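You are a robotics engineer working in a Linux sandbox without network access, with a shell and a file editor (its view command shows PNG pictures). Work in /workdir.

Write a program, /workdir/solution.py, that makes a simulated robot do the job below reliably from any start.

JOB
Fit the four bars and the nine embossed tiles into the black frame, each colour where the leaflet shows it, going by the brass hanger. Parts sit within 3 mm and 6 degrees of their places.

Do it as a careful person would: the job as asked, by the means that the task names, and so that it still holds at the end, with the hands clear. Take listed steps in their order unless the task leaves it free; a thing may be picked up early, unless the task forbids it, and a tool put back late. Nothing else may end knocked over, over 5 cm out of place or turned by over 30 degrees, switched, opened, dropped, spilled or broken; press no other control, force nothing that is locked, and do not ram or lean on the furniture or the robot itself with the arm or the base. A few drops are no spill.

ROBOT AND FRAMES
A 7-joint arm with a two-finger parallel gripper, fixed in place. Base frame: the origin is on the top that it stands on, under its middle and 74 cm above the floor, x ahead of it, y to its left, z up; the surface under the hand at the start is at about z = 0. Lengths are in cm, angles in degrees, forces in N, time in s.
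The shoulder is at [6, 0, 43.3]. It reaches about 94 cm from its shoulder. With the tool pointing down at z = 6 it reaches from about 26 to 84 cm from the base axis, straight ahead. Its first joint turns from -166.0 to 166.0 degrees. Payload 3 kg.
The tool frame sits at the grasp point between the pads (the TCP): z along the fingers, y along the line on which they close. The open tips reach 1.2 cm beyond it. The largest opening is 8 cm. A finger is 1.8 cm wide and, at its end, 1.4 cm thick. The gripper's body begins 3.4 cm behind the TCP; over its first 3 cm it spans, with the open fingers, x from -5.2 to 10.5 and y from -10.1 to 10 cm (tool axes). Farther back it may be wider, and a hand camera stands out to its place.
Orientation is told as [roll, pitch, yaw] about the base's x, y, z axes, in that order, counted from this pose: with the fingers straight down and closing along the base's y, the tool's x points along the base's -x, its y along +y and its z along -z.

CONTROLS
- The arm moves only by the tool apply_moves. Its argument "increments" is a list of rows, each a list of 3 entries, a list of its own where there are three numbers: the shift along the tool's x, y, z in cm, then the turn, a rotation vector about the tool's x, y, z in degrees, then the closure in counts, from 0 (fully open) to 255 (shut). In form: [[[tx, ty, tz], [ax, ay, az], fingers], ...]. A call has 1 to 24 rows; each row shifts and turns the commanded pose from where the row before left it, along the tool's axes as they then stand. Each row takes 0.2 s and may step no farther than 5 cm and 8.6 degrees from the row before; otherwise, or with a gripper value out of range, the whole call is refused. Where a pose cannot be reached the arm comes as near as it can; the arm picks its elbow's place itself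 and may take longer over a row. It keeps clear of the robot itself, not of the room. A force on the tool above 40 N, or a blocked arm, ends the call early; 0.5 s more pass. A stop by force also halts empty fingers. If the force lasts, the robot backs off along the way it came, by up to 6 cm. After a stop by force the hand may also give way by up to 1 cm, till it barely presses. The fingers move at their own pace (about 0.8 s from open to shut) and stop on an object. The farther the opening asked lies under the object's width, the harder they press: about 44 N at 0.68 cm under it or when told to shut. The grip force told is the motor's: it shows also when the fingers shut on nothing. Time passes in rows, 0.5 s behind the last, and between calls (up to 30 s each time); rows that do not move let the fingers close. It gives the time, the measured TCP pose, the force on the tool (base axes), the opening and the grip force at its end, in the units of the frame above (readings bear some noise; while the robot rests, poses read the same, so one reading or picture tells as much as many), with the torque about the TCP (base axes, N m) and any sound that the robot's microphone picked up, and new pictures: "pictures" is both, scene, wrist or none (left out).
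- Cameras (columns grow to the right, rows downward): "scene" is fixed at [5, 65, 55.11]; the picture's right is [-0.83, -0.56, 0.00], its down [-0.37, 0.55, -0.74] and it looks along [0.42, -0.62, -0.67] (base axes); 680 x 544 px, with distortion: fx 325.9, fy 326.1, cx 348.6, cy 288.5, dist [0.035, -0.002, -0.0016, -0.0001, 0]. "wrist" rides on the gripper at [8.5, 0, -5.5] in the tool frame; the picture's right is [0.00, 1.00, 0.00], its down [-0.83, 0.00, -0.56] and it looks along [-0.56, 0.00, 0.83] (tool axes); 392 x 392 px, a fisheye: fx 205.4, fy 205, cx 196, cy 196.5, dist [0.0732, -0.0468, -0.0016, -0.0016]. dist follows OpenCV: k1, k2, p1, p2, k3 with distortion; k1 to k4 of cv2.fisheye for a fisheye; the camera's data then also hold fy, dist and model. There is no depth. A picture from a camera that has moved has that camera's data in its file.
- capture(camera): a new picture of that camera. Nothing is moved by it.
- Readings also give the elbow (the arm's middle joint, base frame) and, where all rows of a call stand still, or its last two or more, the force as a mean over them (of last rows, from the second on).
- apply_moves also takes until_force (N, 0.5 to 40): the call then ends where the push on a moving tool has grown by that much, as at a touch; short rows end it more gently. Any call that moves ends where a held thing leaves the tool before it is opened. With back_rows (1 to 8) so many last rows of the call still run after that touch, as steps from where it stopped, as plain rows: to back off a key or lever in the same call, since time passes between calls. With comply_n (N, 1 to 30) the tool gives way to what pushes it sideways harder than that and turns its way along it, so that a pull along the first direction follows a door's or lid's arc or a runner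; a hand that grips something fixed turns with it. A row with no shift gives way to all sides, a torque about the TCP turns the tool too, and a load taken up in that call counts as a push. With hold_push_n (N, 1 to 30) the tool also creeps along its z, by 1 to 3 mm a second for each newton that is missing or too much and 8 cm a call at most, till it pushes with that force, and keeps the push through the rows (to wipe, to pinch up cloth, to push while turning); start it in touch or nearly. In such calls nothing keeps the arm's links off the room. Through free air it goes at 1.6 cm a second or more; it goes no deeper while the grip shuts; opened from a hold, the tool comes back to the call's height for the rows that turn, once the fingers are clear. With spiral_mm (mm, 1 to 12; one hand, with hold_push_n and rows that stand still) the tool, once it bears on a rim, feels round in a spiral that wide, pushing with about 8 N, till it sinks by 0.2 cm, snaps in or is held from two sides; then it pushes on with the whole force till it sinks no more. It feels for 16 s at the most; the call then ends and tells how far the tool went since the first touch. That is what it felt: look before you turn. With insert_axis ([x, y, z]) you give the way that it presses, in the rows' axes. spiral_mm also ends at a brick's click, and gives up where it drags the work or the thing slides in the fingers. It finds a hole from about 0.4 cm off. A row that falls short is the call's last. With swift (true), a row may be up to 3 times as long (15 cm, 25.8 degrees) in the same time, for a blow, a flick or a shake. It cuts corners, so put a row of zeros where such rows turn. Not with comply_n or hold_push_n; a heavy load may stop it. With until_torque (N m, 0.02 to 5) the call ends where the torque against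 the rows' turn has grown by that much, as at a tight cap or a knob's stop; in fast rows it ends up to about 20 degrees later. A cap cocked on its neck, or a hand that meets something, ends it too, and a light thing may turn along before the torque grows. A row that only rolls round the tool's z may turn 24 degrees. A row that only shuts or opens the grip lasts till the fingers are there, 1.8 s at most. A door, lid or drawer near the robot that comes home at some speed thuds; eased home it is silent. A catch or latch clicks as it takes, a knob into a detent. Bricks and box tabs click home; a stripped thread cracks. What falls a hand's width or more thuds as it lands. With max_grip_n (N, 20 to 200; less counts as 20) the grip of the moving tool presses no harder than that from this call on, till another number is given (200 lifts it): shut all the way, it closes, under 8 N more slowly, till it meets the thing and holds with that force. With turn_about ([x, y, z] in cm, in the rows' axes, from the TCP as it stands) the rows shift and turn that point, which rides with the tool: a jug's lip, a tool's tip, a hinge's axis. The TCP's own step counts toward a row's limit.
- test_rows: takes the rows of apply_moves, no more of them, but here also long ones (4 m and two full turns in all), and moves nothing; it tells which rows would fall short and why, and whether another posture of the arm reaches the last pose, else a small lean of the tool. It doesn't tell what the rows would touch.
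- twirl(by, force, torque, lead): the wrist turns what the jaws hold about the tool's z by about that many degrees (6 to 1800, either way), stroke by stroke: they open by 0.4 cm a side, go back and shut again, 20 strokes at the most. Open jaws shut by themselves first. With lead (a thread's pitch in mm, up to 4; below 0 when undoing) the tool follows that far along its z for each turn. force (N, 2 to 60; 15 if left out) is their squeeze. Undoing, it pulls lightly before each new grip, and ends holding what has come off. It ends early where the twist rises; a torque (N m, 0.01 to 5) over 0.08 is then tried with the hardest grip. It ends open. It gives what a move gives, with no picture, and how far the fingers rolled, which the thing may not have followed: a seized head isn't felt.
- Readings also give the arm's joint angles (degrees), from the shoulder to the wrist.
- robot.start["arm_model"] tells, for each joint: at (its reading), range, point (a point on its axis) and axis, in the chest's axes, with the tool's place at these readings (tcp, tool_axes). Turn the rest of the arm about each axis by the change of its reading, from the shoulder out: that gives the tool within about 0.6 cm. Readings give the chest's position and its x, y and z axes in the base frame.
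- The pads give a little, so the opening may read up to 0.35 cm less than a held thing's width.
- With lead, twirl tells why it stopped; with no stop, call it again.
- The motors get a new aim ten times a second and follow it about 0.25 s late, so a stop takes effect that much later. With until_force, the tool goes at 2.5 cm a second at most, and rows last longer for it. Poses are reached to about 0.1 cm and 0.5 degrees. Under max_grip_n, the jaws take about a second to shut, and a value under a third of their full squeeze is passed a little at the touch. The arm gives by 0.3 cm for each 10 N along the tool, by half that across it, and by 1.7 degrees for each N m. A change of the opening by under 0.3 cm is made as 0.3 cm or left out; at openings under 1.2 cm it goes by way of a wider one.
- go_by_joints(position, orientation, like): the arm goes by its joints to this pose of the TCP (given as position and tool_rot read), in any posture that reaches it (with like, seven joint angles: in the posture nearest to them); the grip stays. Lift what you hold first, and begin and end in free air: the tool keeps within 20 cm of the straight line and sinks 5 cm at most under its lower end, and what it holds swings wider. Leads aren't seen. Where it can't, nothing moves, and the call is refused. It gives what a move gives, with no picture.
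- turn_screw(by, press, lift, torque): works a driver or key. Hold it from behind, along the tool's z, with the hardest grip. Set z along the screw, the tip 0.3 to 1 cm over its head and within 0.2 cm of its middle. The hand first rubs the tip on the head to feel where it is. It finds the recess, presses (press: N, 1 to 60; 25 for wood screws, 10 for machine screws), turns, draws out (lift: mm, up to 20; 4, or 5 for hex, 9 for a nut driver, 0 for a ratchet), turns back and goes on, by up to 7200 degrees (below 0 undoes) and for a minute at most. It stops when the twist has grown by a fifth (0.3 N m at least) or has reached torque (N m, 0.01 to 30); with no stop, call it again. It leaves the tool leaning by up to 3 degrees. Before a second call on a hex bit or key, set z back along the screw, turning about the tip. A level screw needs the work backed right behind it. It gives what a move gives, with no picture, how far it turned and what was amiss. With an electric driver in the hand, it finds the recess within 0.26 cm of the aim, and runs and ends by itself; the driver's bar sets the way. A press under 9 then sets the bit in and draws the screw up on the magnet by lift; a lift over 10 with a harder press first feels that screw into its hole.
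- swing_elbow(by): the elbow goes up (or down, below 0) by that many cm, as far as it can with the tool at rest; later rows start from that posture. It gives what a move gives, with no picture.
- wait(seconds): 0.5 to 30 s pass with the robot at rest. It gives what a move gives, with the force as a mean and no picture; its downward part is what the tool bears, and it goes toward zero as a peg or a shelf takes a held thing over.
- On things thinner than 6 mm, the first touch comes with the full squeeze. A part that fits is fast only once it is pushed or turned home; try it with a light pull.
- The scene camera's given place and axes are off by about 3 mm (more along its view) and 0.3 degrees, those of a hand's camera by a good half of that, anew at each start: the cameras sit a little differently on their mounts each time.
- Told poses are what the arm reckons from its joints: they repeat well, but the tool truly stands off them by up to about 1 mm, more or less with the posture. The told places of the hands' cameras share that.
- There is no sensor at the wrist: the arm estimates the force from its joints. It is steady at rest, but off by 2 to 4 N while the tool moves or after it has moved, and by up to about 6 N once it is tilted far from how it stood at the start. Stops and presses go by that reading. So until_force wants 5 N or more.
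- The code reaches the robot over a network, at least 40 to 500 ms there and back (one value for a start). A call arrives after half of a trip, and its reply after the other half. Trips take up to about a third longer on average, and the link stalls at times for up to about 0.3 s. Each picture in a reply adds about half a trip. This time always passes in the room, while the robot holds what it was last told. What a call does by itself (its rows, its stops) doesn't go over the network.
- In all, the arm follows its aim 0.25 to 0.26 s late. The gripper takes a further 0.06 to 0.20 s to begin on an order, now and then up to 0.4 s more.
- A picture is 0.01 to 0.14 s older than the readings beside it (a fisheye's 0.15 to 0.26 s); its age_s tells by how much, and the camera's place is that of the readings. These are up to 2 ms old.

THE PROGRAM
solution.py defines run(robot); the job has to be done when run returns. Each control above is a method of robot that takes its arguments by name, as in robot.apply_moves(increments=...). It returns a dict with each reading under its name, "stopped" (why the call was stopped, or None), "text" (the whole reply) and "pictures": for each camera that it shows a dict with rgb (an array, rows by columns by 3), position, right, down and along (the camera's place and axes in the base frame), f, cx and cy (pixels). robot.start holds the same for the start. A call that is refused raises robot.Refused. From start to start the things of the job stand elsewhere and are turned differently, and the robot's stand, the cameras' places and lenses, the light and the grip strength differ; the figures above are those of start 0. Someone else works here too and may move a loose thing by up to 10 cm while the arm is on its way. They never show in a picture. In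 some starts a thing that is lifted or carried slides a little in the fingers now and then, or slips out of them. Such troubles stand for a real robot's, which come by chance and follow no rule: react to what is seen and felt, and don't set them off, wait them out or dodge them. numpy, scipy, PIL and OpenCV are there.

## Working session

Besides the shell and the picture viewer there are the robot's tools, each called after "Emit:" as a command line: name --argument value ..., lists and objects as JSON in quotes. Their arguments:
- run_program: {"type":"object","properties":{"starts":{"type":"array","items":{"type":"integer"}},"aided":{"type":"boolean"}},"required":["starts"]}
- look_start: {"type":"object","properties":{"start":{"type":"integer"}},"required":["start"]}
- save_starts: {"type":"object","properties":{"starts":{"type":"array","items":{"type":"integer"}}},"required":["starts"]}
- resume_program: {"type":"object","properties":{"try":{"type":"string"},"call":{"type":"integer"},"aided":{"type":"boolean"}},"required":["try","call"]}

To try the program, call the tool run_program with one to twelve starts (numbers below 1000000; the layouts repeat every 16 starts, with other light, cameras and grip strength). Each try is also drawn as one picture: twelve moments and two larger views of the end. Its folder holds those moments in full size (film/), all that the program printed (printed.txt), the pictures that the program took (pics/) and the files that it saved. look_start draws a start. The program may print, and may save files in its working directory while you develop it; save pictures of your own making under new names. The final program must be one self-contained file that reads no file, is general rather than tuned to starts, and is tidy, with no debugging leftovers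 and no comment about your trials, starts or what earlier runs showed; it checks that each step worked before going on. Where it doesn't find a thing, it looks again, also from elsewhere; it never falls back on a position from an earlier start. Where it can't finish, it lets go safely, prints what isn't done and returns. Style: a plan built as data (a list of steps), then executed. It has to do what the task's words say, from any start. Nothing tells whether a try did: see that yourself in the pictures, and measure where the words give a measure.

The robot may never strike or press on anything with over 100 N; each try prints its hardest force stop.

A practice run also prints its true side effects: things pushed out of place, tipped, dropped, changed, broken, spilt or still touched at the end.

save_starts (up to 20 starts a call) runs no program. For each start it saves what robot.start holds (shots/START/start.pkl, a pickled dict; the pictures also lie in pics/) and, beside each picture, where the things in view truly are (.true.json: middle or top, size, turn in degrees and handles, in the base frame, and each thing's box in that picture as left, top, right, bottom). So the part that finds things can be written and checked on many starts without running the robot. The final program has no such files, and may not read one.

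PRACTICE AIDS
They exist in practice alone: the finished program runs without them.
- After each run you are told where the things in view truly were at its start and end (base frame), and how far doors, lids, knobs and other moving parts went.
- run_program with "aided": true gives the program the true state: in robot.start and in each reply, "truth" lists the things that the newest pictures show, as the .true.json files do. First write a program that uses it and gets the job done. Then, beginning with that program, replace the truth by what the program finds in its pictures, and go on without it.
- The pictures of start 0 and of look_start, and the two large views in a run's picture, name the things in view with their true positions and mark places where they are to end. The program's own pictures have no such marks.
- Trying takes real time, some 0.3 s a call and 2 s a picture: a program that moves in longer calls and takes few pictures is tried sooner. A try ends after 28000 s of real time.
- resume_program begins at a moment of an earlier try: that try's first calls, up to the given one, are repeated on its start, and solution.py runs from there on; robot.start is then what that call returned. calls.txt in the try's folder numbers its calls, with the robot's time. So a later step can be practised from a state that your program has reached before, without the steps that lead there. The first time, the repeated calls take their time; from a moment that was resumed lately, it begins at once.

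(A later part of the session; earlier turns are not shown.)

```bash
cd /workdir && cat src/a_geometry.py src/b_vision.py
```

```text
"""Builds the tile panel: four bars and nine tiles go into the frame as the leaflet shows.

Lengths are in cm, angles in degrees, poses are 4 x 4 matrices in the base frame.
"""
import copy
import heapq
import itertools
from collections.abc import Callable
from dataclasses import dataclass

import cv2
import numpy as np
from scipy.optimize import linear_sum_assignment
from scipy.spatial.transform import Rotation

# ---------------------------------------------------------------- poses

TOOL_DOWN = np.diag([-1.0, 1.0, -1.0, 1.0])


def pose(position=(0, 0, 0), turn=(0, 0, 0)):
    """A pose from a position and a rotation vector; both may be stacks."""
    position, turn = np.broadcast_arrays(np.asarray(position, float), np.asarray(turn, float))
    out = np.zeros(position.shape[:-1] + (4, 4))
    out[..., :3, :3] = Rotation.from_rotvec(np.radians(turn)).as_matrix()
    out[..., :3, 3] = position
    out[..., 3, 3] = 1
    return out


def spin(yaw):
    return pose(turn=(0, 0, yaw))


def inverse(T):
    return np.linalg.inv(T)


def carry(T, points):
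    """Points given in the axes of T, seen from outside; T may be a stack."""
    return points @ np.swapaxes(T[..., :3, :3], -1, -2) + T[..., None, :3, 3]


def offsets(T):
    """The six numbers that pose() would make T from."""
    return np.concatenate([T[..., :3, 3], Rotation.from_matrix(T[..., :3, :3]).as_rotvec(degrees=True)], -1)


def heading(T):
    return np.degrees(np.arctan2(T[1, 0], T[0, 0]))


def tilt(T):
    return np.degrees(np.arccos(np.clip(T[2, 2], -1, 1)))


def wrap(angle, period=360):
    return (angle + period / 2) % period - period / 2


def unit(vectors):
    return vectors / (np.linalg.norm(vectors, axis=-1, keepdims=True) + 1e-12)


def tool_pose(position, yaw=0.0, pitch=0.0):
    return pose(position, (0, 0, yaw)) @ pose(turn=(0, pitch, 0)) @ TOOL_DOWN


def raised(T, height):
    return pose((0, 0, height)) @ T


def moved_to(T, x=None, z=None):
    return pose((0 if x is None else x - T[0, 3], 0, 0 if z is None else z - T[2, 3])) @ T


def levelled(T):
    return pose(T[:3, 3], (0, 0, heading(T)))


def apart(a, b):
    return np.linalg.norm(a[:3, 3] - b[:3, 3])


def alike(a, b):
    return apart(a, b) < 1 and np.linalg.norm(offsets(inverse(a) @ b)[3:]) < 7


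def backed(T, distance):
    """A tool pose drawn back along its fingers."""
    return T @ pose((0, 0, -distance))


# ---------------------------------------------------------------- shapes

class Shape:
    """A solid made of boxes, with sample points along its edges; a crown on top takes room but shows no edges."""

    def __init__(self, boxes, spacing=0.25, crown=0.0):
        self.boxes = self.bulk = np.sort(np.array(boxes, float), axis=1)
        samples = {}
        for box, axis, sides in itertools.product(self.boxes, range(3), itertools.product((0, 1), repeat=2)):
            others = [i for i in range(3) if i != axis]
            count = max(2, round((box[1, axis] - box[0, axis]) / spacing))
            points = np.zeros((count, 3))
            points[:, axis] = np.linspace(*box[:, axis], 2 * count + 1)[1::2]
            points[:, others] = box[sides, others]
            normals = np.eye(3)[others] * (2 * np.array(sides)[:, None] - 1)
            filled = sum(self.distance(points + 0.01 * np.array(signs) @ normals) < 0
                         for signs in itertools.product((-1, 1), repeat=2))
            for point in points[filled == 1]:
                samples[tuple(point.round(2))] = [point, np.eye(3)[axis], *normals]
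        self.points, self.tangents, *self.normals = np.array(list(samples.values())).swapaxes(0, 1)
        self.bulk = self.boxes + [(0, 0, 0), (0, 0, crown)]
        self.low, self.high = self.bulk[:, 0].min(0), self.bulk[:, 1].max(0)
        self.corners = np.array(list(itertools.product(*zip(self.low, self.high))))

    def distance(self, points):
        """How far the points lie outside; below 0 inside."""
        over = np.maximum(self.bulk[:, 0] - points[:, None], points[:, None] - self.bulk[:, 1])
        return (np.linalg.norm(np.maximum(over, 0), axis=-1) + np.minimum(over.max(-1), 0)).min(1)

    def cast(self, origin, rays):
        """How far each ray goes till it meets the solid, and a number for the face it meets."""
        ends = (self.boxes[None] - origin) / np.where(np.abs(rays) < 1e-9, 1e-9, rays)[:, None, None]
        enter, leave = ends.min(2), ends.max(2).min(-1)
        depth = enter.max(-1)
        depth[(depth >= leave) | (depth < 0)] = np.inf
        rows, box = np.arange(len(rays)), depth.argmin(1)
        axis = enter[rows, box].argmax(-1)
        level = self.boxes[box, (rays[rows, axis] < 0).astype(int), axis]
        return depth[rows, box], 3 * np.round(20 * level) + axis


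def block(x, y, z):
    """A box from a range, or a half size, along each axis."""
    return np.array([(-side, side) if np.isscalar(side) else side for side in (x, y, z)], float).T


PITCH = 5.4          # from cell to cell; the bars lie half way between
FLOOR, RIM = 0.6, 1.8
ON_EDGE = pose((0.45, 0, 0.6), (0, -21, 0))      # from a tile's place to how it lies with one edge caught on a wall
FLIPPED = pose(turn=(180, 0, 0))
BOARD = 0.8          # height of the boards that the loose parts lie on

TILE = Shape([block(2, 2, (-1.1, 1.0))], crown=0.1)
TILE_FACES = [Shape([box]) for box in (block(2, 2, (0.98, 1.0)), block(2, 2, (-1.1, -1.08)))] + [
    Shape([carry(spin(90 * side), block((1.98, 2), 2, (-1.1, 1.0))).round(3)]) for side in range(4)]
DARK_BAR = Shape([block(8.15, 0.6, (-0.6, 0))]
                 + [block(x, 0.6, (0, 0.6)) for x in ((-8.15, -3.35), 2.05, (3.35, 8.15))])
PALE_BAR = Shape(DARK_BAR.boxes * (1, 1, -1))
PALE_FACE = Shape([block(8.15, 0.6, (0.58, 0.6))])
WALL = [block((8.2, 8.9), 8.9, (FLOOR, RIM))] + [
    block((7.5, 8.2), y, (FLOOR, RIM)) for y in ((-8.2, -3.35), 2.05, (3.35, 8.2))]
FRAME_WALLS = Shape([carry(spin(90 * side), box).round(3) for side in range(4) for box in WALL], 0.35)
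HANGER = block((8.9, 10.2), 0.9, (1.2, 1.45))
FRAME = Shape([block(8.9, 8.9, (0, FLOOR)), HANGER, *FRAME_WALLS.boxes], 0.35)
LEAFLET = Shape([block((0, 0.2), 21, (0, 30))], 1.0)
LEAFLET_LEAN = 29
LEAFLET_BULK = Shape([block((0, 15), 21, (0, 30))], 10)
STAND = Shape([block((-20, 14.9), (-13.8, 21.8), (5.2, 10.3)), block((-10, 13.4), 8, (10, 50))], 5)
FOOT_RADIUS = 10.0   # the arm keeps its hand this far from the axis of its first joint
HAND = Shape([block(2.1, 10.1, (-5.5, -3.4)), block(3.1, 10.1, (-10, -5.5)), block((-5.2, 0), 2.6, (-10, -5.4)),
              block(5.2, 5.2, (-28, -10)), block((3, 8), 0.6, (-10.5, -7))], 0.8)
HAND_POINTS = np.concatenate([HAND.points, carry(pose((8.5, 0, -5.5), (0, -34, 0)),
                                                 Shape([block(1.5, 1.5, (-3, 0))], 0.5).points)])
FINGER = Shape([block(0.95, (0, 1.4), (-0.6, 1.2)), block(1.05, (0, 2.0), (-1.5, -0.6)),
                block(1.05, (0, 2.6), (-3.4, -1.5))], 0.2)


@dataclass(eq=False)
class Thing:
    kind: str
    shape: Shape
    pose: np.ndarray = None
    slot: np.ndarray = None     # once a part is fitted: its pose in the frame's axes

    @property
    def name(self):
        return {FRAME: "frame", LEAFLET: "leaflet", TILE: f"{self.kind} tile"}.get(self.shape, f"{self.kind} bar")

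    @property
    def width(self):
        return 2 * self.shape.high[1]

    @property
    def figure(self):
        """What stands out of it in a picture: a pale bar's sides are dim, and the frame's floor is like the table."""
        return {PALE_BAR: PALE_FACE, FRAME: FRAME_WALLS}.get(self.shape, self.shape)

    @property
    def tumbled(self):
        return tilt(self.pose) > 50

    @property
    def turns(self):
        """The turns that leave it looking the same."""
        return [spin(yaw) for yaw in range(0, 360, 90 if self.shape in (TILE, FRAME) else 180)]

    def underside(self, T):
        """The height of its lowest corner at a pose."""
        return carry(T, self.shape.corners)[:, 2].min()

    def turned_like(self, T, model):
        return max((T @ turn for turn in self.turns), key=lambda turned: turned[:3, 0] @ model[:3, 0])


class Failed(Exception):
    """Something did not work out; the message says what."""


def tip_height(tool):
    """The height of the fingertips' lower edge."""
    return carry(tool, np.array([(-0.95, 0, 1.2), (0.95, 0, 1.2)]))[:, 2].min()


def finger_poses(tool, opening):
    return [tool @ spin(yaw) @ pose((0, opening / 2, 0)) for yaw in (0, 180)]


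# ---------------------------------------------------------------- pictures

HUES = {"red": (0, 13, 13, 0.5), "orange": (26, 13, 13, 0.66), "yellow": (50, 13, 15, 0.6), "green": (106, 22, 35, 0.4),
        "teal": (182, 22, 42, 0.42), "blue": (227, 22, 30, 0.42), "purple": (270, 22, 52, 0.33),
        "pink": (327, 22, 42, 0.28)}      # hue, its range on a tile's face and on its shaded sides, least saturation
COLOURS = [*HUES, "silver"]


def above(values, level, softness):
    return np.clip(0.5 + (values - level) / (2 * softness), 0, 1)


def blur(image, width):
    return cv2.GaussianBlur(image, (0, 0), width)


def sample(image, pixels):
    """The image's values at any stack of (column, row) places."""
    pixels = np.asarray(pixels, np.float32)
    flat = np.resize(pixels, (-(-pixels.size // 2048), 1024, 2))
    values = cv2.remap(image, flat, None, cv2.INTER_LINEAR).reshape((-1,) + image.shape[2:])
    return values[:pixels.size // 2].reshape(pixels.shape[:-1] + image.shape[2:])


def grid(xs, ys, z=0.0):
    return np.stack(np.broadcast_arrays(np.asarray(xs)[:, None], np.asarray(ys)[None], z), -1)


class Camera:
    """What is learnt about the hand camera in a run: its colour cast and the error of its told place."""

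    def __init__(self):
        self.white = np.ones(3, np.float32)
        self.error = np.zeros(6)

    def balance(self, views):
        """Takes the brightest neutral area, the leaflet's paper, for white."""
        pixels = np.concatenate([view.raw[view.clear > 0] for view in views])
        least = pixels.min(1)
        self.white = np.median(pixels[least >= np.percentile(least, 98.5)], 0)


class View:
    """One fisheye picture of the hand camera."""

    def __init__(self, camera, picture, tool, opening):
        self.camera, self.tool = camera, tool
        self.raw = picture["rgb"].astype(np.float32) / 255
        self.linear = self.raw ** 1.8
        self.unlined = cv2.morphologyEx(self.linear, cv2.MORPH_CLOSE, np.ones((3, 3)))      # without engraved lines
        self.told = pose(picture["position"])
        axes = np.transpose([picture[name] for name in ("right", "down", "along")])
        self.told[:3, :3] = Rotation.from_matrix(axes).as_matrix()
        self.focal = np.array([picture["f"], picture["fy"]])
        self.middle = np.array([picture["cx"], picture["cy"]])
        self.angles = np.linspace(0, 1.3, 600)
        self.radii = self.angles * np.polyval([*picture["dist"][3::-1], 1], self.angles ** 2)
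        self.clear = self.free_pixels(opening)
        self.maps = {}

    @property
    def pose(self):
        return self.told @ pose(*self.camera.error.reshape(2, 3))

    def project(self, points, camera_pose=None):
        T = self.pose if camera_pose is None else camera_pose
        seen = (points - T[:3, 3]) @ T[:3, :3]
        aside = np.hypot(seen[..., 0], seen[..., 1]) + 1e-9
        radius = np.interp(np.arctan2(aside, seen[..., 2]), self.angles, self.radii, right=9)
        return seen[..., :2] * (radius / aside)[..., None] * self.focal + self.middle

    def rays(self, pixels):
        aside = (pixels - self.middle) / self.focal
        angle = np.interp(np.linalg.norm(aside, axis=-1, keepdims=True), self.radii, self.angles)
        return np.concatenate([unit(aside) * np.sin(angle), np.cos(angle)], -1) @ self.pose[:3, :3].T

    def cast(self, solids, pixels):
        """For each pixel: how far off the nearest of the (shape, pose) solids is, and which face of which."""
        rays, eye = self.rays(pixels).reshape(-1, 3), self.pose[:3, 3]
        depth, face = np.full(len(rays), np.inf), np.full(len(rays), -1.0)
        for number, (shape, T) in enumerate(solids, 1):
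            far, which = shape.cast((eye - T[:3, 3]) @ T[:3, :3], rays @ T[:3, :3])
            face = np.where(far < depth, 10000 * number + which, face)
            depth = np.minimum(far, depth)
        return depth.reshape(pixels.shape[:-1]), face.reshape(pixels.shape[:-1])

    def free_pixels(self, opening):
        """1 where the picture shows the room, 0 on the hand and outside the lens's circle."""
        rows, columns = self.raw.shape[:2]
        pixels = grid(np.arange(0.5, rows, 2), np.arange(0.5, columns, 2))[..., 1::-1]
        hand = [(HAND, self.tool)] + [(FINGER, T) for T in finger_poses(self.tool, opening)]
        in_circle = np.linalg.norm((pixels - self.middle) / self.focal, axis=-1) < 1.03
        free = np.isinf(self.cast(hand, pixels)[0]) & in_circle
        free = cv2.resize(free.astype(np.float32), (columns, rows), interpolation=cv2.INTER_NEAREST)
        return cv2.erode(free, np.ones((5, 5)), borderValue=0)

    def shows(self, pixels):
        return sample(self.clear, pixels) > 0.99

    def likeness(self, kind, shaded=False):
        """For each pixel, from 0 to 1: how much it looks like that kind of thing."""
        if (kind, shaded) not in self.maps:
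            rgb = blur(self.raw, 0.7) / self.camera.white
            hue, saturation, value = cv2.split(cv2.cvtColor(rgb, cv2.COLOR_RGB2HSV))
            if kind in HUES:
                middle, *ranges, least = HUES[kind]
                like = above(-np.abs(wrap(hue - middle)), -ranges[shaded], 4) * above(saturation, least, 0.06)
            elif kind == "silver":
                grain = blur(np.abs(np.log((value + 0.05) / (blur(value, 2) + 0.05))), 2.5)
                embossed = 0.4 + 0.6 * above(grain, 0.025, 0.012)
                like = above(-saturation, -0.14, 0.04) * above(value, 0.33, 0.08) * embossed
            elif kind == "grey":
                like = above(-saturation, -0.2, 0.08)
            elif kind == "paper":
                like = above(-saturation, -0.1, 0.05) * above(value, 0.6, 0.1)
            elif kind == "wood":
                like = above(-np.abs(hue - 35), -16, 4) * above(saturation, 0.16, 0.04)
            elif kind == "pale":
                like = above(np.log(rgb[..., 0] + rgb[..., 1] + 0.1), 0.4, 0.5)
            else:
                like = above(-np.log(value + 0.05), 0.7, 0.6)
                if kind == "dark":      # these bars are reddish, unlike shadows
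                    reddish = 0.3 + 0.7 * above(-np.abs(wrap(hue - 2)), -25, 5)
                    like = (0.3 + 0.7 * like) * above(-value, -0.6, 0.1) * reddish
            self.maps[kind, shaded] = like.astype(np.float32)
        return self.maps[kind, shaded]


# ---------------------------------------------------------------- finding things

FLAT_SPREAD = (1, 1, 0.01, 0.01, 0.01, 3)      # how far a pose may be off: x, y, z, then the turns about them
< truncated lines 352-433 >
...trials * spread)[:, :3], (trials * spread)[:, 3:])
        merit = outline_match(thing, poses, views, width)[0] - 0.004 * (trials ** 2).sum(1)
        best = trials[np.argsort(-merit)[:30]]
        middle, scatter = best.mean(0), 1.3 * np.cov(best.T) + 0.002 * np.eye(6)
    return guess @ pose(*(middle * spread).reshape(2, 3))


def edge_marks(shape, T, view, solids, reach):
    """Edge samples that show free of other edges, and where, in which direction and how plainly they are found."""
    points = carry(T, shape.points)
    pixels = view.project(points)
    across = unit(view.project(points + 0.01 * shape.tangents @ T[:3, :3].T) - pixels)[:, ::-1] * (1, -1)
    numbers = np.flatnonzero(view.shows(pixels + 2 * across) & view.shows(pixels - 2 * across))
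    if len(numbers):
        probes = pixels[numbers, None] + across[numbers, None] * np.array([-3, -0.05, 0.05, 3])[:, None]
        depth, face = view.cast([(shape, T)] + solids, probes)
        in_front = np.abs(depth[:, 1:3].min(1) - np.linalg.norm(points[numbers] - view.pose[:3, 3], axis=1)) < 0.4
        own = np.round(face / 10000) == 1
        face = np.where((own[:, 1] != own[:, 2])[:, None] & own, 0, face)
        alone = (face[:, 0] == face[:, 1]) & (face[:, 1] != face[:, 2]) & (face[:, 2] == face[:, 3])
        numbers = numbers[in_front & alone]
    pixels, across = pixels[numbers], across[numbers]
    if not len(numbers):
        return shape.points[numbers], pixels, across, np.zeros(0)
    if shape is TILE:       # its face is patterned: the outermost step is the edge
        across *= np.sign(((pixels - view.project(carry(T, np.array([[0, 0, 1.0]])))) * across).sum(1, keepdims=True))
    shift, strength = find_steps(view.unlined if shape is TILE else view.linear, pixels, across, reach, shape is TILE)
    return shape.points[numbers], pixels + shift[:, None] * across, across, strength


def find_steps(image, pixels, across, reach, outermost):
    """How far across from each pixel the colour makes a step, and how plain the step is, from 0 to 1."""
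    steps, rows = np.arange(-reach - 1.5, reach + 1.6, 0.5), np.arange(len(pixels))
    lines, ahead = pixels[:, None] + steps[:, None] * across[:, None], across[:, None, ::-1] * (-1, 1)
    profile = np.mean([sample(image, lines + shift * ahead) for shift in (-2, -1, 0, 1, 2)], 0)
    slope = np.linalg.norm(profile[:, 4:] - profile[:, :-4], axis=-1)
    peaks = slope[:, 1:-1] * (slope[:, 1:-1] >= slope[:, :-2]) * (slope[:, 1:-1] > slope[:, 2:])
    merit = peaks * np.exp(-(steps[3:-3] / reach) ** 2)
    if outermost:
        farther = np.maximum.accumulate(peaks[:, :0:-1], axis=1)[:, ::-1]
        merit[:, :-1] *= np.where(farther > 0.3 * peaks[:, :-1], 0.1, 1)
    at = 1 + merit.argmax(1)
    before, peak, after = slope[rows, at - 1], slope[rows, at], slope[rows, at + 1]
    shift = steps[at + 2] + 0.25 * np.clip((after - before) / np.maximum(2 * peak - before - after, 1e-6), -1, 1)
    return shift, peaks.any(1) * np.clip(peak / (np.linalg.norm(profile[rows, at + 2], axis=-1) + 0.05) / 0.4, 0, 1)


def fit_edges(shape, start, views, prior, spread, solids=(), reaches=(4, 2.5, 2, 1.5), riders=(), camera_spread=None):
    """Moves a pose, and if asked the camera's error too, till the shape's edges lie on those in the pictures.
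    Riders are parts that go along with it. Gives the pose and the share of the samples that found an edge close by."""
    camera = views[0].camera
    values = offsets(inverse(prior) @ start)
    if camera_spread:
        values, spread = np.r_[values, camera.error], [*spread, *camera_spread]

    def marks_in(view, T):
        marks = [edge_marks(shape, T, view, [*solids, *((part.shape, T @ part.slot) for part in riders)], reach)]
        for part in riders:
            if part.shape is not TILE:      # tiles have too much play to tell
                others = [(other.shape, T @ other.slot) for other in riders if other is not part]
                points, *rest = edge_marks(part.figure, T @ part.slot, view, [(shape, T), *solids, *others], reach)
                marks.append((carry(part.slot, points), *rest))
        return [np.concatenate(column) for column in zip(*marks)]

    def misses(values):
        T = prior @ pose(values[:3], values[3:6])
        if camera_spread:
            camera.error = values[6:]
        return np.concatenate([((view.project(carry(T, points)) - found) * across).sum(1)
                               for view, (points, found, across, _) in zip(views, marks)])

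    for reach in reaches:
        marks = [marks_in(view, prior @ pose(values[:3], values[3:6])) for view in views]
        strength = np.concatenate([mark[3] for mark in marks])
        miss = misses(values)
        slopes = np.array([(misses(values + step) - miss) / 0.01 for step in 0.01 * np.diag(spread)])
        change = np.zeros(len(values))
        for leeway in np.geomspace(reach, reach / 5, 8):
            weighted = slopes * strength ** 2 / (1 + ((miss + change @ slopes) / leeway) ** 2)
            change = -np.linalg.solve(weighted @ slopes.T + 0.5 * np.eye(len(values)),
                                      weighted @ miss + 0.5 * values / spread)
        values = values + change * spread
        miss = misses(values)
    return prior @ pose(values[:3], values[3:6]), np.sum((np.abs(miss) < 0.8) & (strength > 0.25)) / (len(miss) + 5)


@dataclass
class Sighting:
    pose: np.ndarray
    grade: float        # from 0 to 1: how well the pictures bear it out


def best_of(sightings):
    return max(sightings, key=lambda sighting: sighting.grade, default=Sighting(None, 0))


def sight(thing, views, start, prior, spread, solids, favour=1.0):
    T, support = fit_edges(thing.figure, start, views, prior, spread, solids, (3, 2, 1.5))
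    return Sighting(T, favour * support * outline_match(thing, T[None], views, 0.2)[0][0])


def sight_near(thing, views, guess, spread, solids):
    return best_of(sight(thing, views, start, guess, spread, solids)
                   for start in (guess, search(thing, views, guess, spread)))


def sight_lying(part, views, guess, spread, solids):
    """A loose part near a guess: flat on the table, a board or another thing, or leaning from one on to the other."""
    shape, view = part.shape, nearest_first(views, guess)[0]

    def lowered(T, ground):
        ray = T[:3, 3] - view.pose[:3, 3]
        return pose(ray * (ground - part.underside(T)) / ray[2]) @ T

    def gap(T):
        return min([other.distance(carry(inverse(at) @ T, shape.points)).min()
                    for other, at in solids if apart(at, T) < 21], default=9)

    tops = tops_under(shape, guess, solids)
    free = [sight_near(part, views, start, spread, solids) for start in [guess, *(lowered(guess, top) for top in tops)]]
    sightings = [Sighting(seen.pose, seen.grade * (1.1 if gap(seen.pose) < 0.25 else 0.4)) for seen in free]
    T = best_of(free).pose
    wood = wood_share(part, T, view, solids)
    grounds = {0: np.interp(wood, (0.5, 0.92), (0.4, 1.1)), BOARD: np.interp(wood, (0.75, 0.95), (1.1, 0.5))}
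    grounds.update(dict.fromkeys(tops, 1.1))
    rests = [(levelled(rough), ground, FLAT_SPREAD, favour) for ground, favour in grounds.items()
             for rough in ((T, guess) if shape is TILE else (T,))]
    if shape is TILE:
        leans = [(T, tilt(T) > 8)]
        leans += [(levelled(T) @ turn @ pose(turn=(0, 12, 0)), 0.85 * (wood > 0.5)) for turn in part.turns]
    else:
        leans = [(levelled(T) @ pose(turn=(0, slope, 0)), 1) for slope in (-3.7, 3.7)]
    if 0.15 < wood < 0.96:
        rests += [(lean, 0, spread * (1, 1, 0.1, 0.5, 0.2, 1), favour) for lean, favour in leans]
    for rough, ground, leeway, favour in rests:
        if favour > 0.5:
            found = start = lowered(rough, ground)
            if shape is not TILE:
                found = search(part, views, start, np.multiply(leeway, 0.6), (0.4, 0.25, 0.15), 200)
            sightings.append(sight(part, views, found, start, leeway, solids, favour))
    DEBUG.append((wood, sightings))  # dev
    return best_of(Sighting(seen.pose, seen.grade * np.interp(gap(seen.pose), (-0.5, -0.25), (0.4, 1)))
                   for seen in sightings)


def sight_tumbled(part, views, guess, spread, solids):
    """A tile near a guess that may also stand on a side or lean steeply; which way round it is, this doesn't tell."""
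    sightings = [sight_lying(part, views, levelled(guess), spread, solids)]
    for yaw, slope in [(yaw, 90) for yaw in range(0, 180, 30)] + [(yaw, 50) for yaw in range(0, 360, 45)]:
        start = pose((*guess[:2, 3], 2.5), (0, 0, yaw)) @ pose(turn=(0, slope, 0))
        seen = sight_near(part, views, start, np.array((0.6, 0.8, 0.8, 12, 10, 5)), solids)
        sightings.append(Sighting(seen.pose, 0.9 * seen.grade))
    DEBUG.append(sightings)  # dev
    return best_of(sightings)


def embossing(T, views, solids):
    """How plainly the upper face of a tile at T is patterned; a middling value if no picture shows that face."""
    span = np.arange(-1.5, 1.51, 0.1)
    points = carry(T, grid(span, span, 1.0))
    values = []
    for view in views:
        pixels, eye = view.project(points), view.pose[:3, 3]
        hidden = view.cast(solids, pixels[::5, ::5])[0] < np.linalg.norm(points[::5, ::5] - eye, axis=-1)
        if unit(eye - T[:3, 3]) @ T[:3, 2] > 0.25 and view.shows(pixels).all() and not hidden.any():
            patch = np.log(sample(view.raw, pixels) + 0.1)
            values.append(np.abs(blur(patch, 1) - blur(patch, 4)).mean())
    return max(values, default=0.024 + 0.012 * abs(T[2, 2]))


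def off_colour(tile, view):
    """Whether a tile's face plainly shows the colour of another."""
    span = np.linspace(-1.4, 1.4, 9)
    pixels = view.project(carry(tile.pose, grid(span, span, 1.0)))
    return any(sample(view.likeness(kind), pixels).mean() > 0.5 for kind in HUES if kind != tile.kind)


def righting_sides(bar, view):
    """The sides to which a bar can be rolled for its notches to face the right way; none if they do already."""
    span, breaks = np.linspace(-1.1, 1.1, 23), []
    for notch in (-PITCH / 2, PITCH / 2):
        pixels = view.project(carry(bar.pose, grid(notch + span, [-0.33, 0.33], 0.6)))
        colours = np.log(sample(view.raw, pixels) + 0.05)
        if view.shows(pixels).all():
            breaks.append(np.linalg.norm(colours - np.linspace(*colours[[0, -1]], len(span)), axis=-1).max(0))
    note("  notches", np.array(breaks).ravel())  # dev
    cut = np.mean(breaks, 0) > 0.45 if breaks else ()      # for each half of its top: whether the notches break it
    return [side for side, broken in zip((-1, 1), cut) if broken != (bar.shape is DARK_BAR)]


def tops_under(shape, T, solids):
    """The heights at which the solids would bear a part that came down at T."""
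    tops = set()
    for other, at in solids:
        points = carry(inverse(at) @ T, shape.points)[:, None, :2]
        under = ((points > other.bulk[:, 0, :2]) & (points < other.bulk[:, 1, :2])).all(-1).any(0)
        tops.update(np.round((at[2, 3] + other.bulk[under, 1, 2]) / 0.2) * 0.2)
    return sorted(tops)


def wood_share(part, T, view, solids):
    """How much of the nearest ground that shows round a part is the bare table."""
    points = part.shape.points
    rings = np.array([carry(levelled(T), points + np.sign(points) * distance) for distance in (0.8, 1.5, 2.2)])
    pixels = view.project(rings * (1, 1, 0))
    bare = view.shows(pixels) & np.isinf(view.cast([(part.shape, T)] + solids, pixels)[0])
    return np.mean([0.6, *sample(view.likeness("wood"), pixels)[bare & (bare.cumsum(0) == 1)]])


def hanger_turn(T, views, scale=1.0, height=1.45):
    """The quarter turn that points the x axis of a frame at T to its hanger, or None where that is not plain."""
    angles = np.radians(np.arange(-100, 101, 10))
    ring = 0.6 * np.stack([np.cos(angles), np.sin(angles), 0 * angles], -1)
    rings = scale * (ring + grid([9.45], [0, -1.9, 1.9], height)[0, :, None])
    scores = []
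    for side in range(4):
        contrasts = []
        for view in views:
            pixels = view.project(carry(T @ spin(90 * side), rings))
            colours = np.log(sample(view.raw, pixels) + 0.05)
            _, green, blue = (colours[0] - colours[1:]).T
            if view.shows(pixels).all():
                contrasts.append(np.percentile((green - blue + 0.5 * np.abs(green)).min(1), 40))
        scores.append(np.mean(contrasts) if contrasts else 0)
    second, best = np.sort(scores)[-2:]
    note("hanger", np.array(scores))  # dev
    return spin(90 * np.argmax(scores)) if best > max(0.08, 2.5 * second) else None


def find_leaflet(leaflet, views):
    feet = pose(grid(np.arange(36, 64), np.arange(-15, 60, 1.5), 0.5).reshape(-1, 3))
    best, guess = 0, None
    for yaw in range(-20, 21, 4):
        poses = feet @ spin(yaw) @ pose(turn=(0, LEAFLET_LEAN, 0))
        merits = np.prod(outline_match(leaflet, poses, views, 0.8), 0)
        if merits.max() > best:
            best, guess = merits.max(), poses[merits.argmax()]
    if guess is None:
        return None
    spread = (0.7, 1.5, 0.3, 1, 2, 2)
    T, support = fit_edges(LEAFLET, search(leaflet, views, guess, spread), views, guess, spread)
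    note("leaflet", offsets(T), support)  # dev
    return T if support > 0.6 else None


def read_leaflet(T, view):
    """From the drawing "from above": the colour of each cell, and whether the pale bars run towards the hanger."""
    scale = 0.506
    span = np.linspace(-8.2, 8.2, 21)
    sides = np.concatenate([carry(spin(90 * side), grid([8.2, 9.6], span)) for side in range(4)], 1)
    corner = grid(np.arange(4, 9, 0.1), np.arange(-18, -12, 0.1)).reshape(-1, 3)
    drawings = T @ pose(turn=(0, -90, 0)) @ pose(corner)
    wall, paper = [sample(view.likeness("black"), view.project(carry(drawings, scale * line))).mean(1)
                   for line in sides]
    drawing = drawings[np.argmax(wall - paper)]
    turn = hanger_turn(drawing, [view], scale, 0)
    if turn is None or not view.shows(view.project(carry(drawing, scale * sides))).all():
        return None

    def looks(kind, points):
        return sample(view.likeness(kind), view.project(carry(drawing @ turn, scale * points))).mean()

    cells = list(itertools.product((1, 0, -1), repeat=2))
    patch = np.linspace(-1.2, 1.2, 7)
    likes = np.array([[looks(colour, grid(PITCH * row + patch, PITCH * column + patch)) for colour in COLOURS]
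                      for row, column in cells])
    chosen = linear_sum_assignment(likes, maximize=True)
    stripes = grid(span * 0.8, [-PITCH / 2, PITCH / 2])
    note("cells", likes[chosen], looks("pale", stripes), looks("pale", stripes[..., [1, 0, 2]]))  # dev
    if np.sort(likes[chosen])[1] < 0.3:
        return None
    return ({cells[cell]: COLOURS[colour] for cell, colour in zip(*chosen)},
            looks("pale", stripes) > looks("pale", stripes[..., [1, 0, 2]]))
```

```bash
cd /workdir && sed -n 128,220p src/b_vision.py
```

```text
# ---------------------------------------------------------------- finding things

FLAT_SPREAD = (1, 1, 0.01, 0.01, 0.01, 3)      # how far a pose may be off: x, y, z, then the turns about them
FRAME_SPREAD = (1, 1, 0.03, 0.1, 0.1, 5)
BAR_SPREAD = (1, 0.4, 0.3, 0.01, 4, 3)
LOOSE_SPREAD = {TILE: (0.5, 0.5, 0.4, 7, 7, 12), DARK_BAR: BAR_SPREAD, PALE_BAR: BAR_SPREAD}
HELD_SPREAD = (0.5, 0.05, 0.3, 0.7, 5, 0.5)
SEATED_SPREAD = (0.15, 0.15, 0.3, 3, 3, 2)


def nearest_first(views, T):
    return sorted(views, key=lambda view: apart(view.pose, T))


def table_ends(views):
    """How far to the right and to the left the table's wood is seen to reach; beyond that are the walls."""
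    ys, wooden = np.arange(-70, 120, 0.5), []
    for view in views:
        pixels = view.project(grid(np.arange(26, 42), ys))
        red, _, blue = np.log(sample(blur(view.raw, 1), pixels) + 0.02).T
        warmth, seen = np.median(red - blue, 1), view.shows(pixels).mean(0) > 0.7
        wooden.extend(ys[seen & (warmth > np.percentile(warmth[seen], 90) - 0.17)])
    return min(wooden), max(wooden)


def sweep(thing, views, searched, likely=()):
    """Contrasts and rough poses of a thing that lies flat, best first, from a top view of the searched ground.

    Near the likely places, a contrast counts twice."""
    cell, shape = 0.25, thing.shape
    origin, level, period, step = {FRAME: (0, 1.5, 90, 3), TILE: (BOARD + 1.1, 0, 90, 15),
                                   DARK_BAR: (BOARD + 0.6, -0.1, 180, 3), PALE_BAR: (BOARD + 0.6, 0.1, 180, 3)}[shape]
    ground = grid(np.arange(5, 66, cell), np.arange(-42, 88, cell), origin + level)
    total, weights = 0, 1e-9
    for view in views:
        pixels = view.project(ground)
        weight = view.shows(pixels) * (20 / np.linalg.norm(ground - view.pose[:3, 3], axis=-1)) ** 8
        total, weights = total + weight * sample(view.likeness(thing.kind), pixels), weights + weight
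    top_view = (total / weights).astype(np.float32)
    span = np.arange(-13, 13.1, cell)
    scores = []
    for yaw in range(0, period, step):
        points = carry(spin(-yaw), grid(span, span, level).reshape(-1, 3))
        gap = shape.distance(points)
        beside = (gap > 0.5) & (gap < 1.4)
        inside, left, right = [cv2.filter2D(top_view, -1, (mask / mask.sum()).reshape(len(span), -1))
                               for mask in (gap < 0, beside & (points[:, 1] > 0), beside & (points[:, 1] < 0))]
        scores.append(inside - np.maximum(left, right))
    best, yaws = np.max(scores, 0), np.argmax(scores, 0) * step
    best[(cv2.erode(weights, np.ones((9, 9))) < 1e-4) | ~searched(ground)] = 0
    best *= 1 + np.any([np.linalg.norm(ground[..., :2] - place, axis=-1) < 10 for place in likely], 0)
    peaks = np.argwhere((best > 0.08) & (best == cv2.dilate(best, np.ones((11, 11)))))
    return [(best[i, j], pose((*ground[i, j, :2], origin), (0, 0, yaws[i, j])))
            for i, j in sorted(peaks, key=lambda peak: -best[tuple(peak)])]


def outline_match(thing, poses, views, width):
    """For a stack of poses: the contrast across the thing's outline, and the share of the outline in sight."""
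    shape = thing.figure
    if thing.kind in ("silver", "grey"):        # only its top shows: its sides mirror what lies round it
        shape = max(TILE_FACES, key=lambda face: unit(face.low + face.high) @ poses[0, 2, :3])
    pick = slice(None, None, -(-len(shape.points) // 160))
    points, normals = shape.points[pick], [normal[pick] for normal in shape.normals]
    inner, outer = [carry(poses, points + side * width * sum(normals)) for side in (-1, 1)]
    total = seen = outline = 0
    for view in views:
        eye = carry(inverse(poses), view.pose[None, :3, 3])
        first, second = [((eye - points) * normal).sum(-1) > 0 for normal in normals]
        pixels = view.project(inner), view.project(outer)
        counted = (first != second) & view.shows(pixels[0]) & view.shows(pixels[1])
        likes, colours = [[sample(image, p) for p in pixels] for image in (view.likeness(thing.kind, True), view.raw)]
        step = np.minimum(np.linalg.norm(colours[0] - colours[1], axis=-1), 0.25)
        total += ((np.minimum(likes[0] - likes[1], 0.6) + 1.6 * step) * counted).sum(-1)
        seen, outline = seen + counted.sum(-1), outline + (first != second).sum(-1)
    return total / (seen + 0.1 * outline), seen / outline


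def search(thing, views, guess, spread, widths=(0.55, 0.45, 0.35, 0.3, 0.25, 0.2, 0.15, 0.12), count=400):
    """The pose near a guess whose outline suits the pictures best, by ever narrower random trials."""
    random = np.random.default_rng(0)
    spread = np.asarray(spread, float)
    middle, scatter = np.zeros(6), np.eye(6)
    for width in widths:
        trials = random.multivariate_normal(middle, scatter, count)
        poses = guess @ pose((trials * spread)[:, :3], (trials * spread)[:, 3:])
        merit = outline_match(thing, poses, views, width)[0] - 0.004 * (trials ** 2).sum(1)
        best = trials[np.argsort(-merit)[:30]]
        middle, scatter = best.mean(0), 1.3 * np.cov(best.T) + 0.002 * np.eye(6)
    return guess @ pose(*(middle * spread).reshape(2, 3))
```

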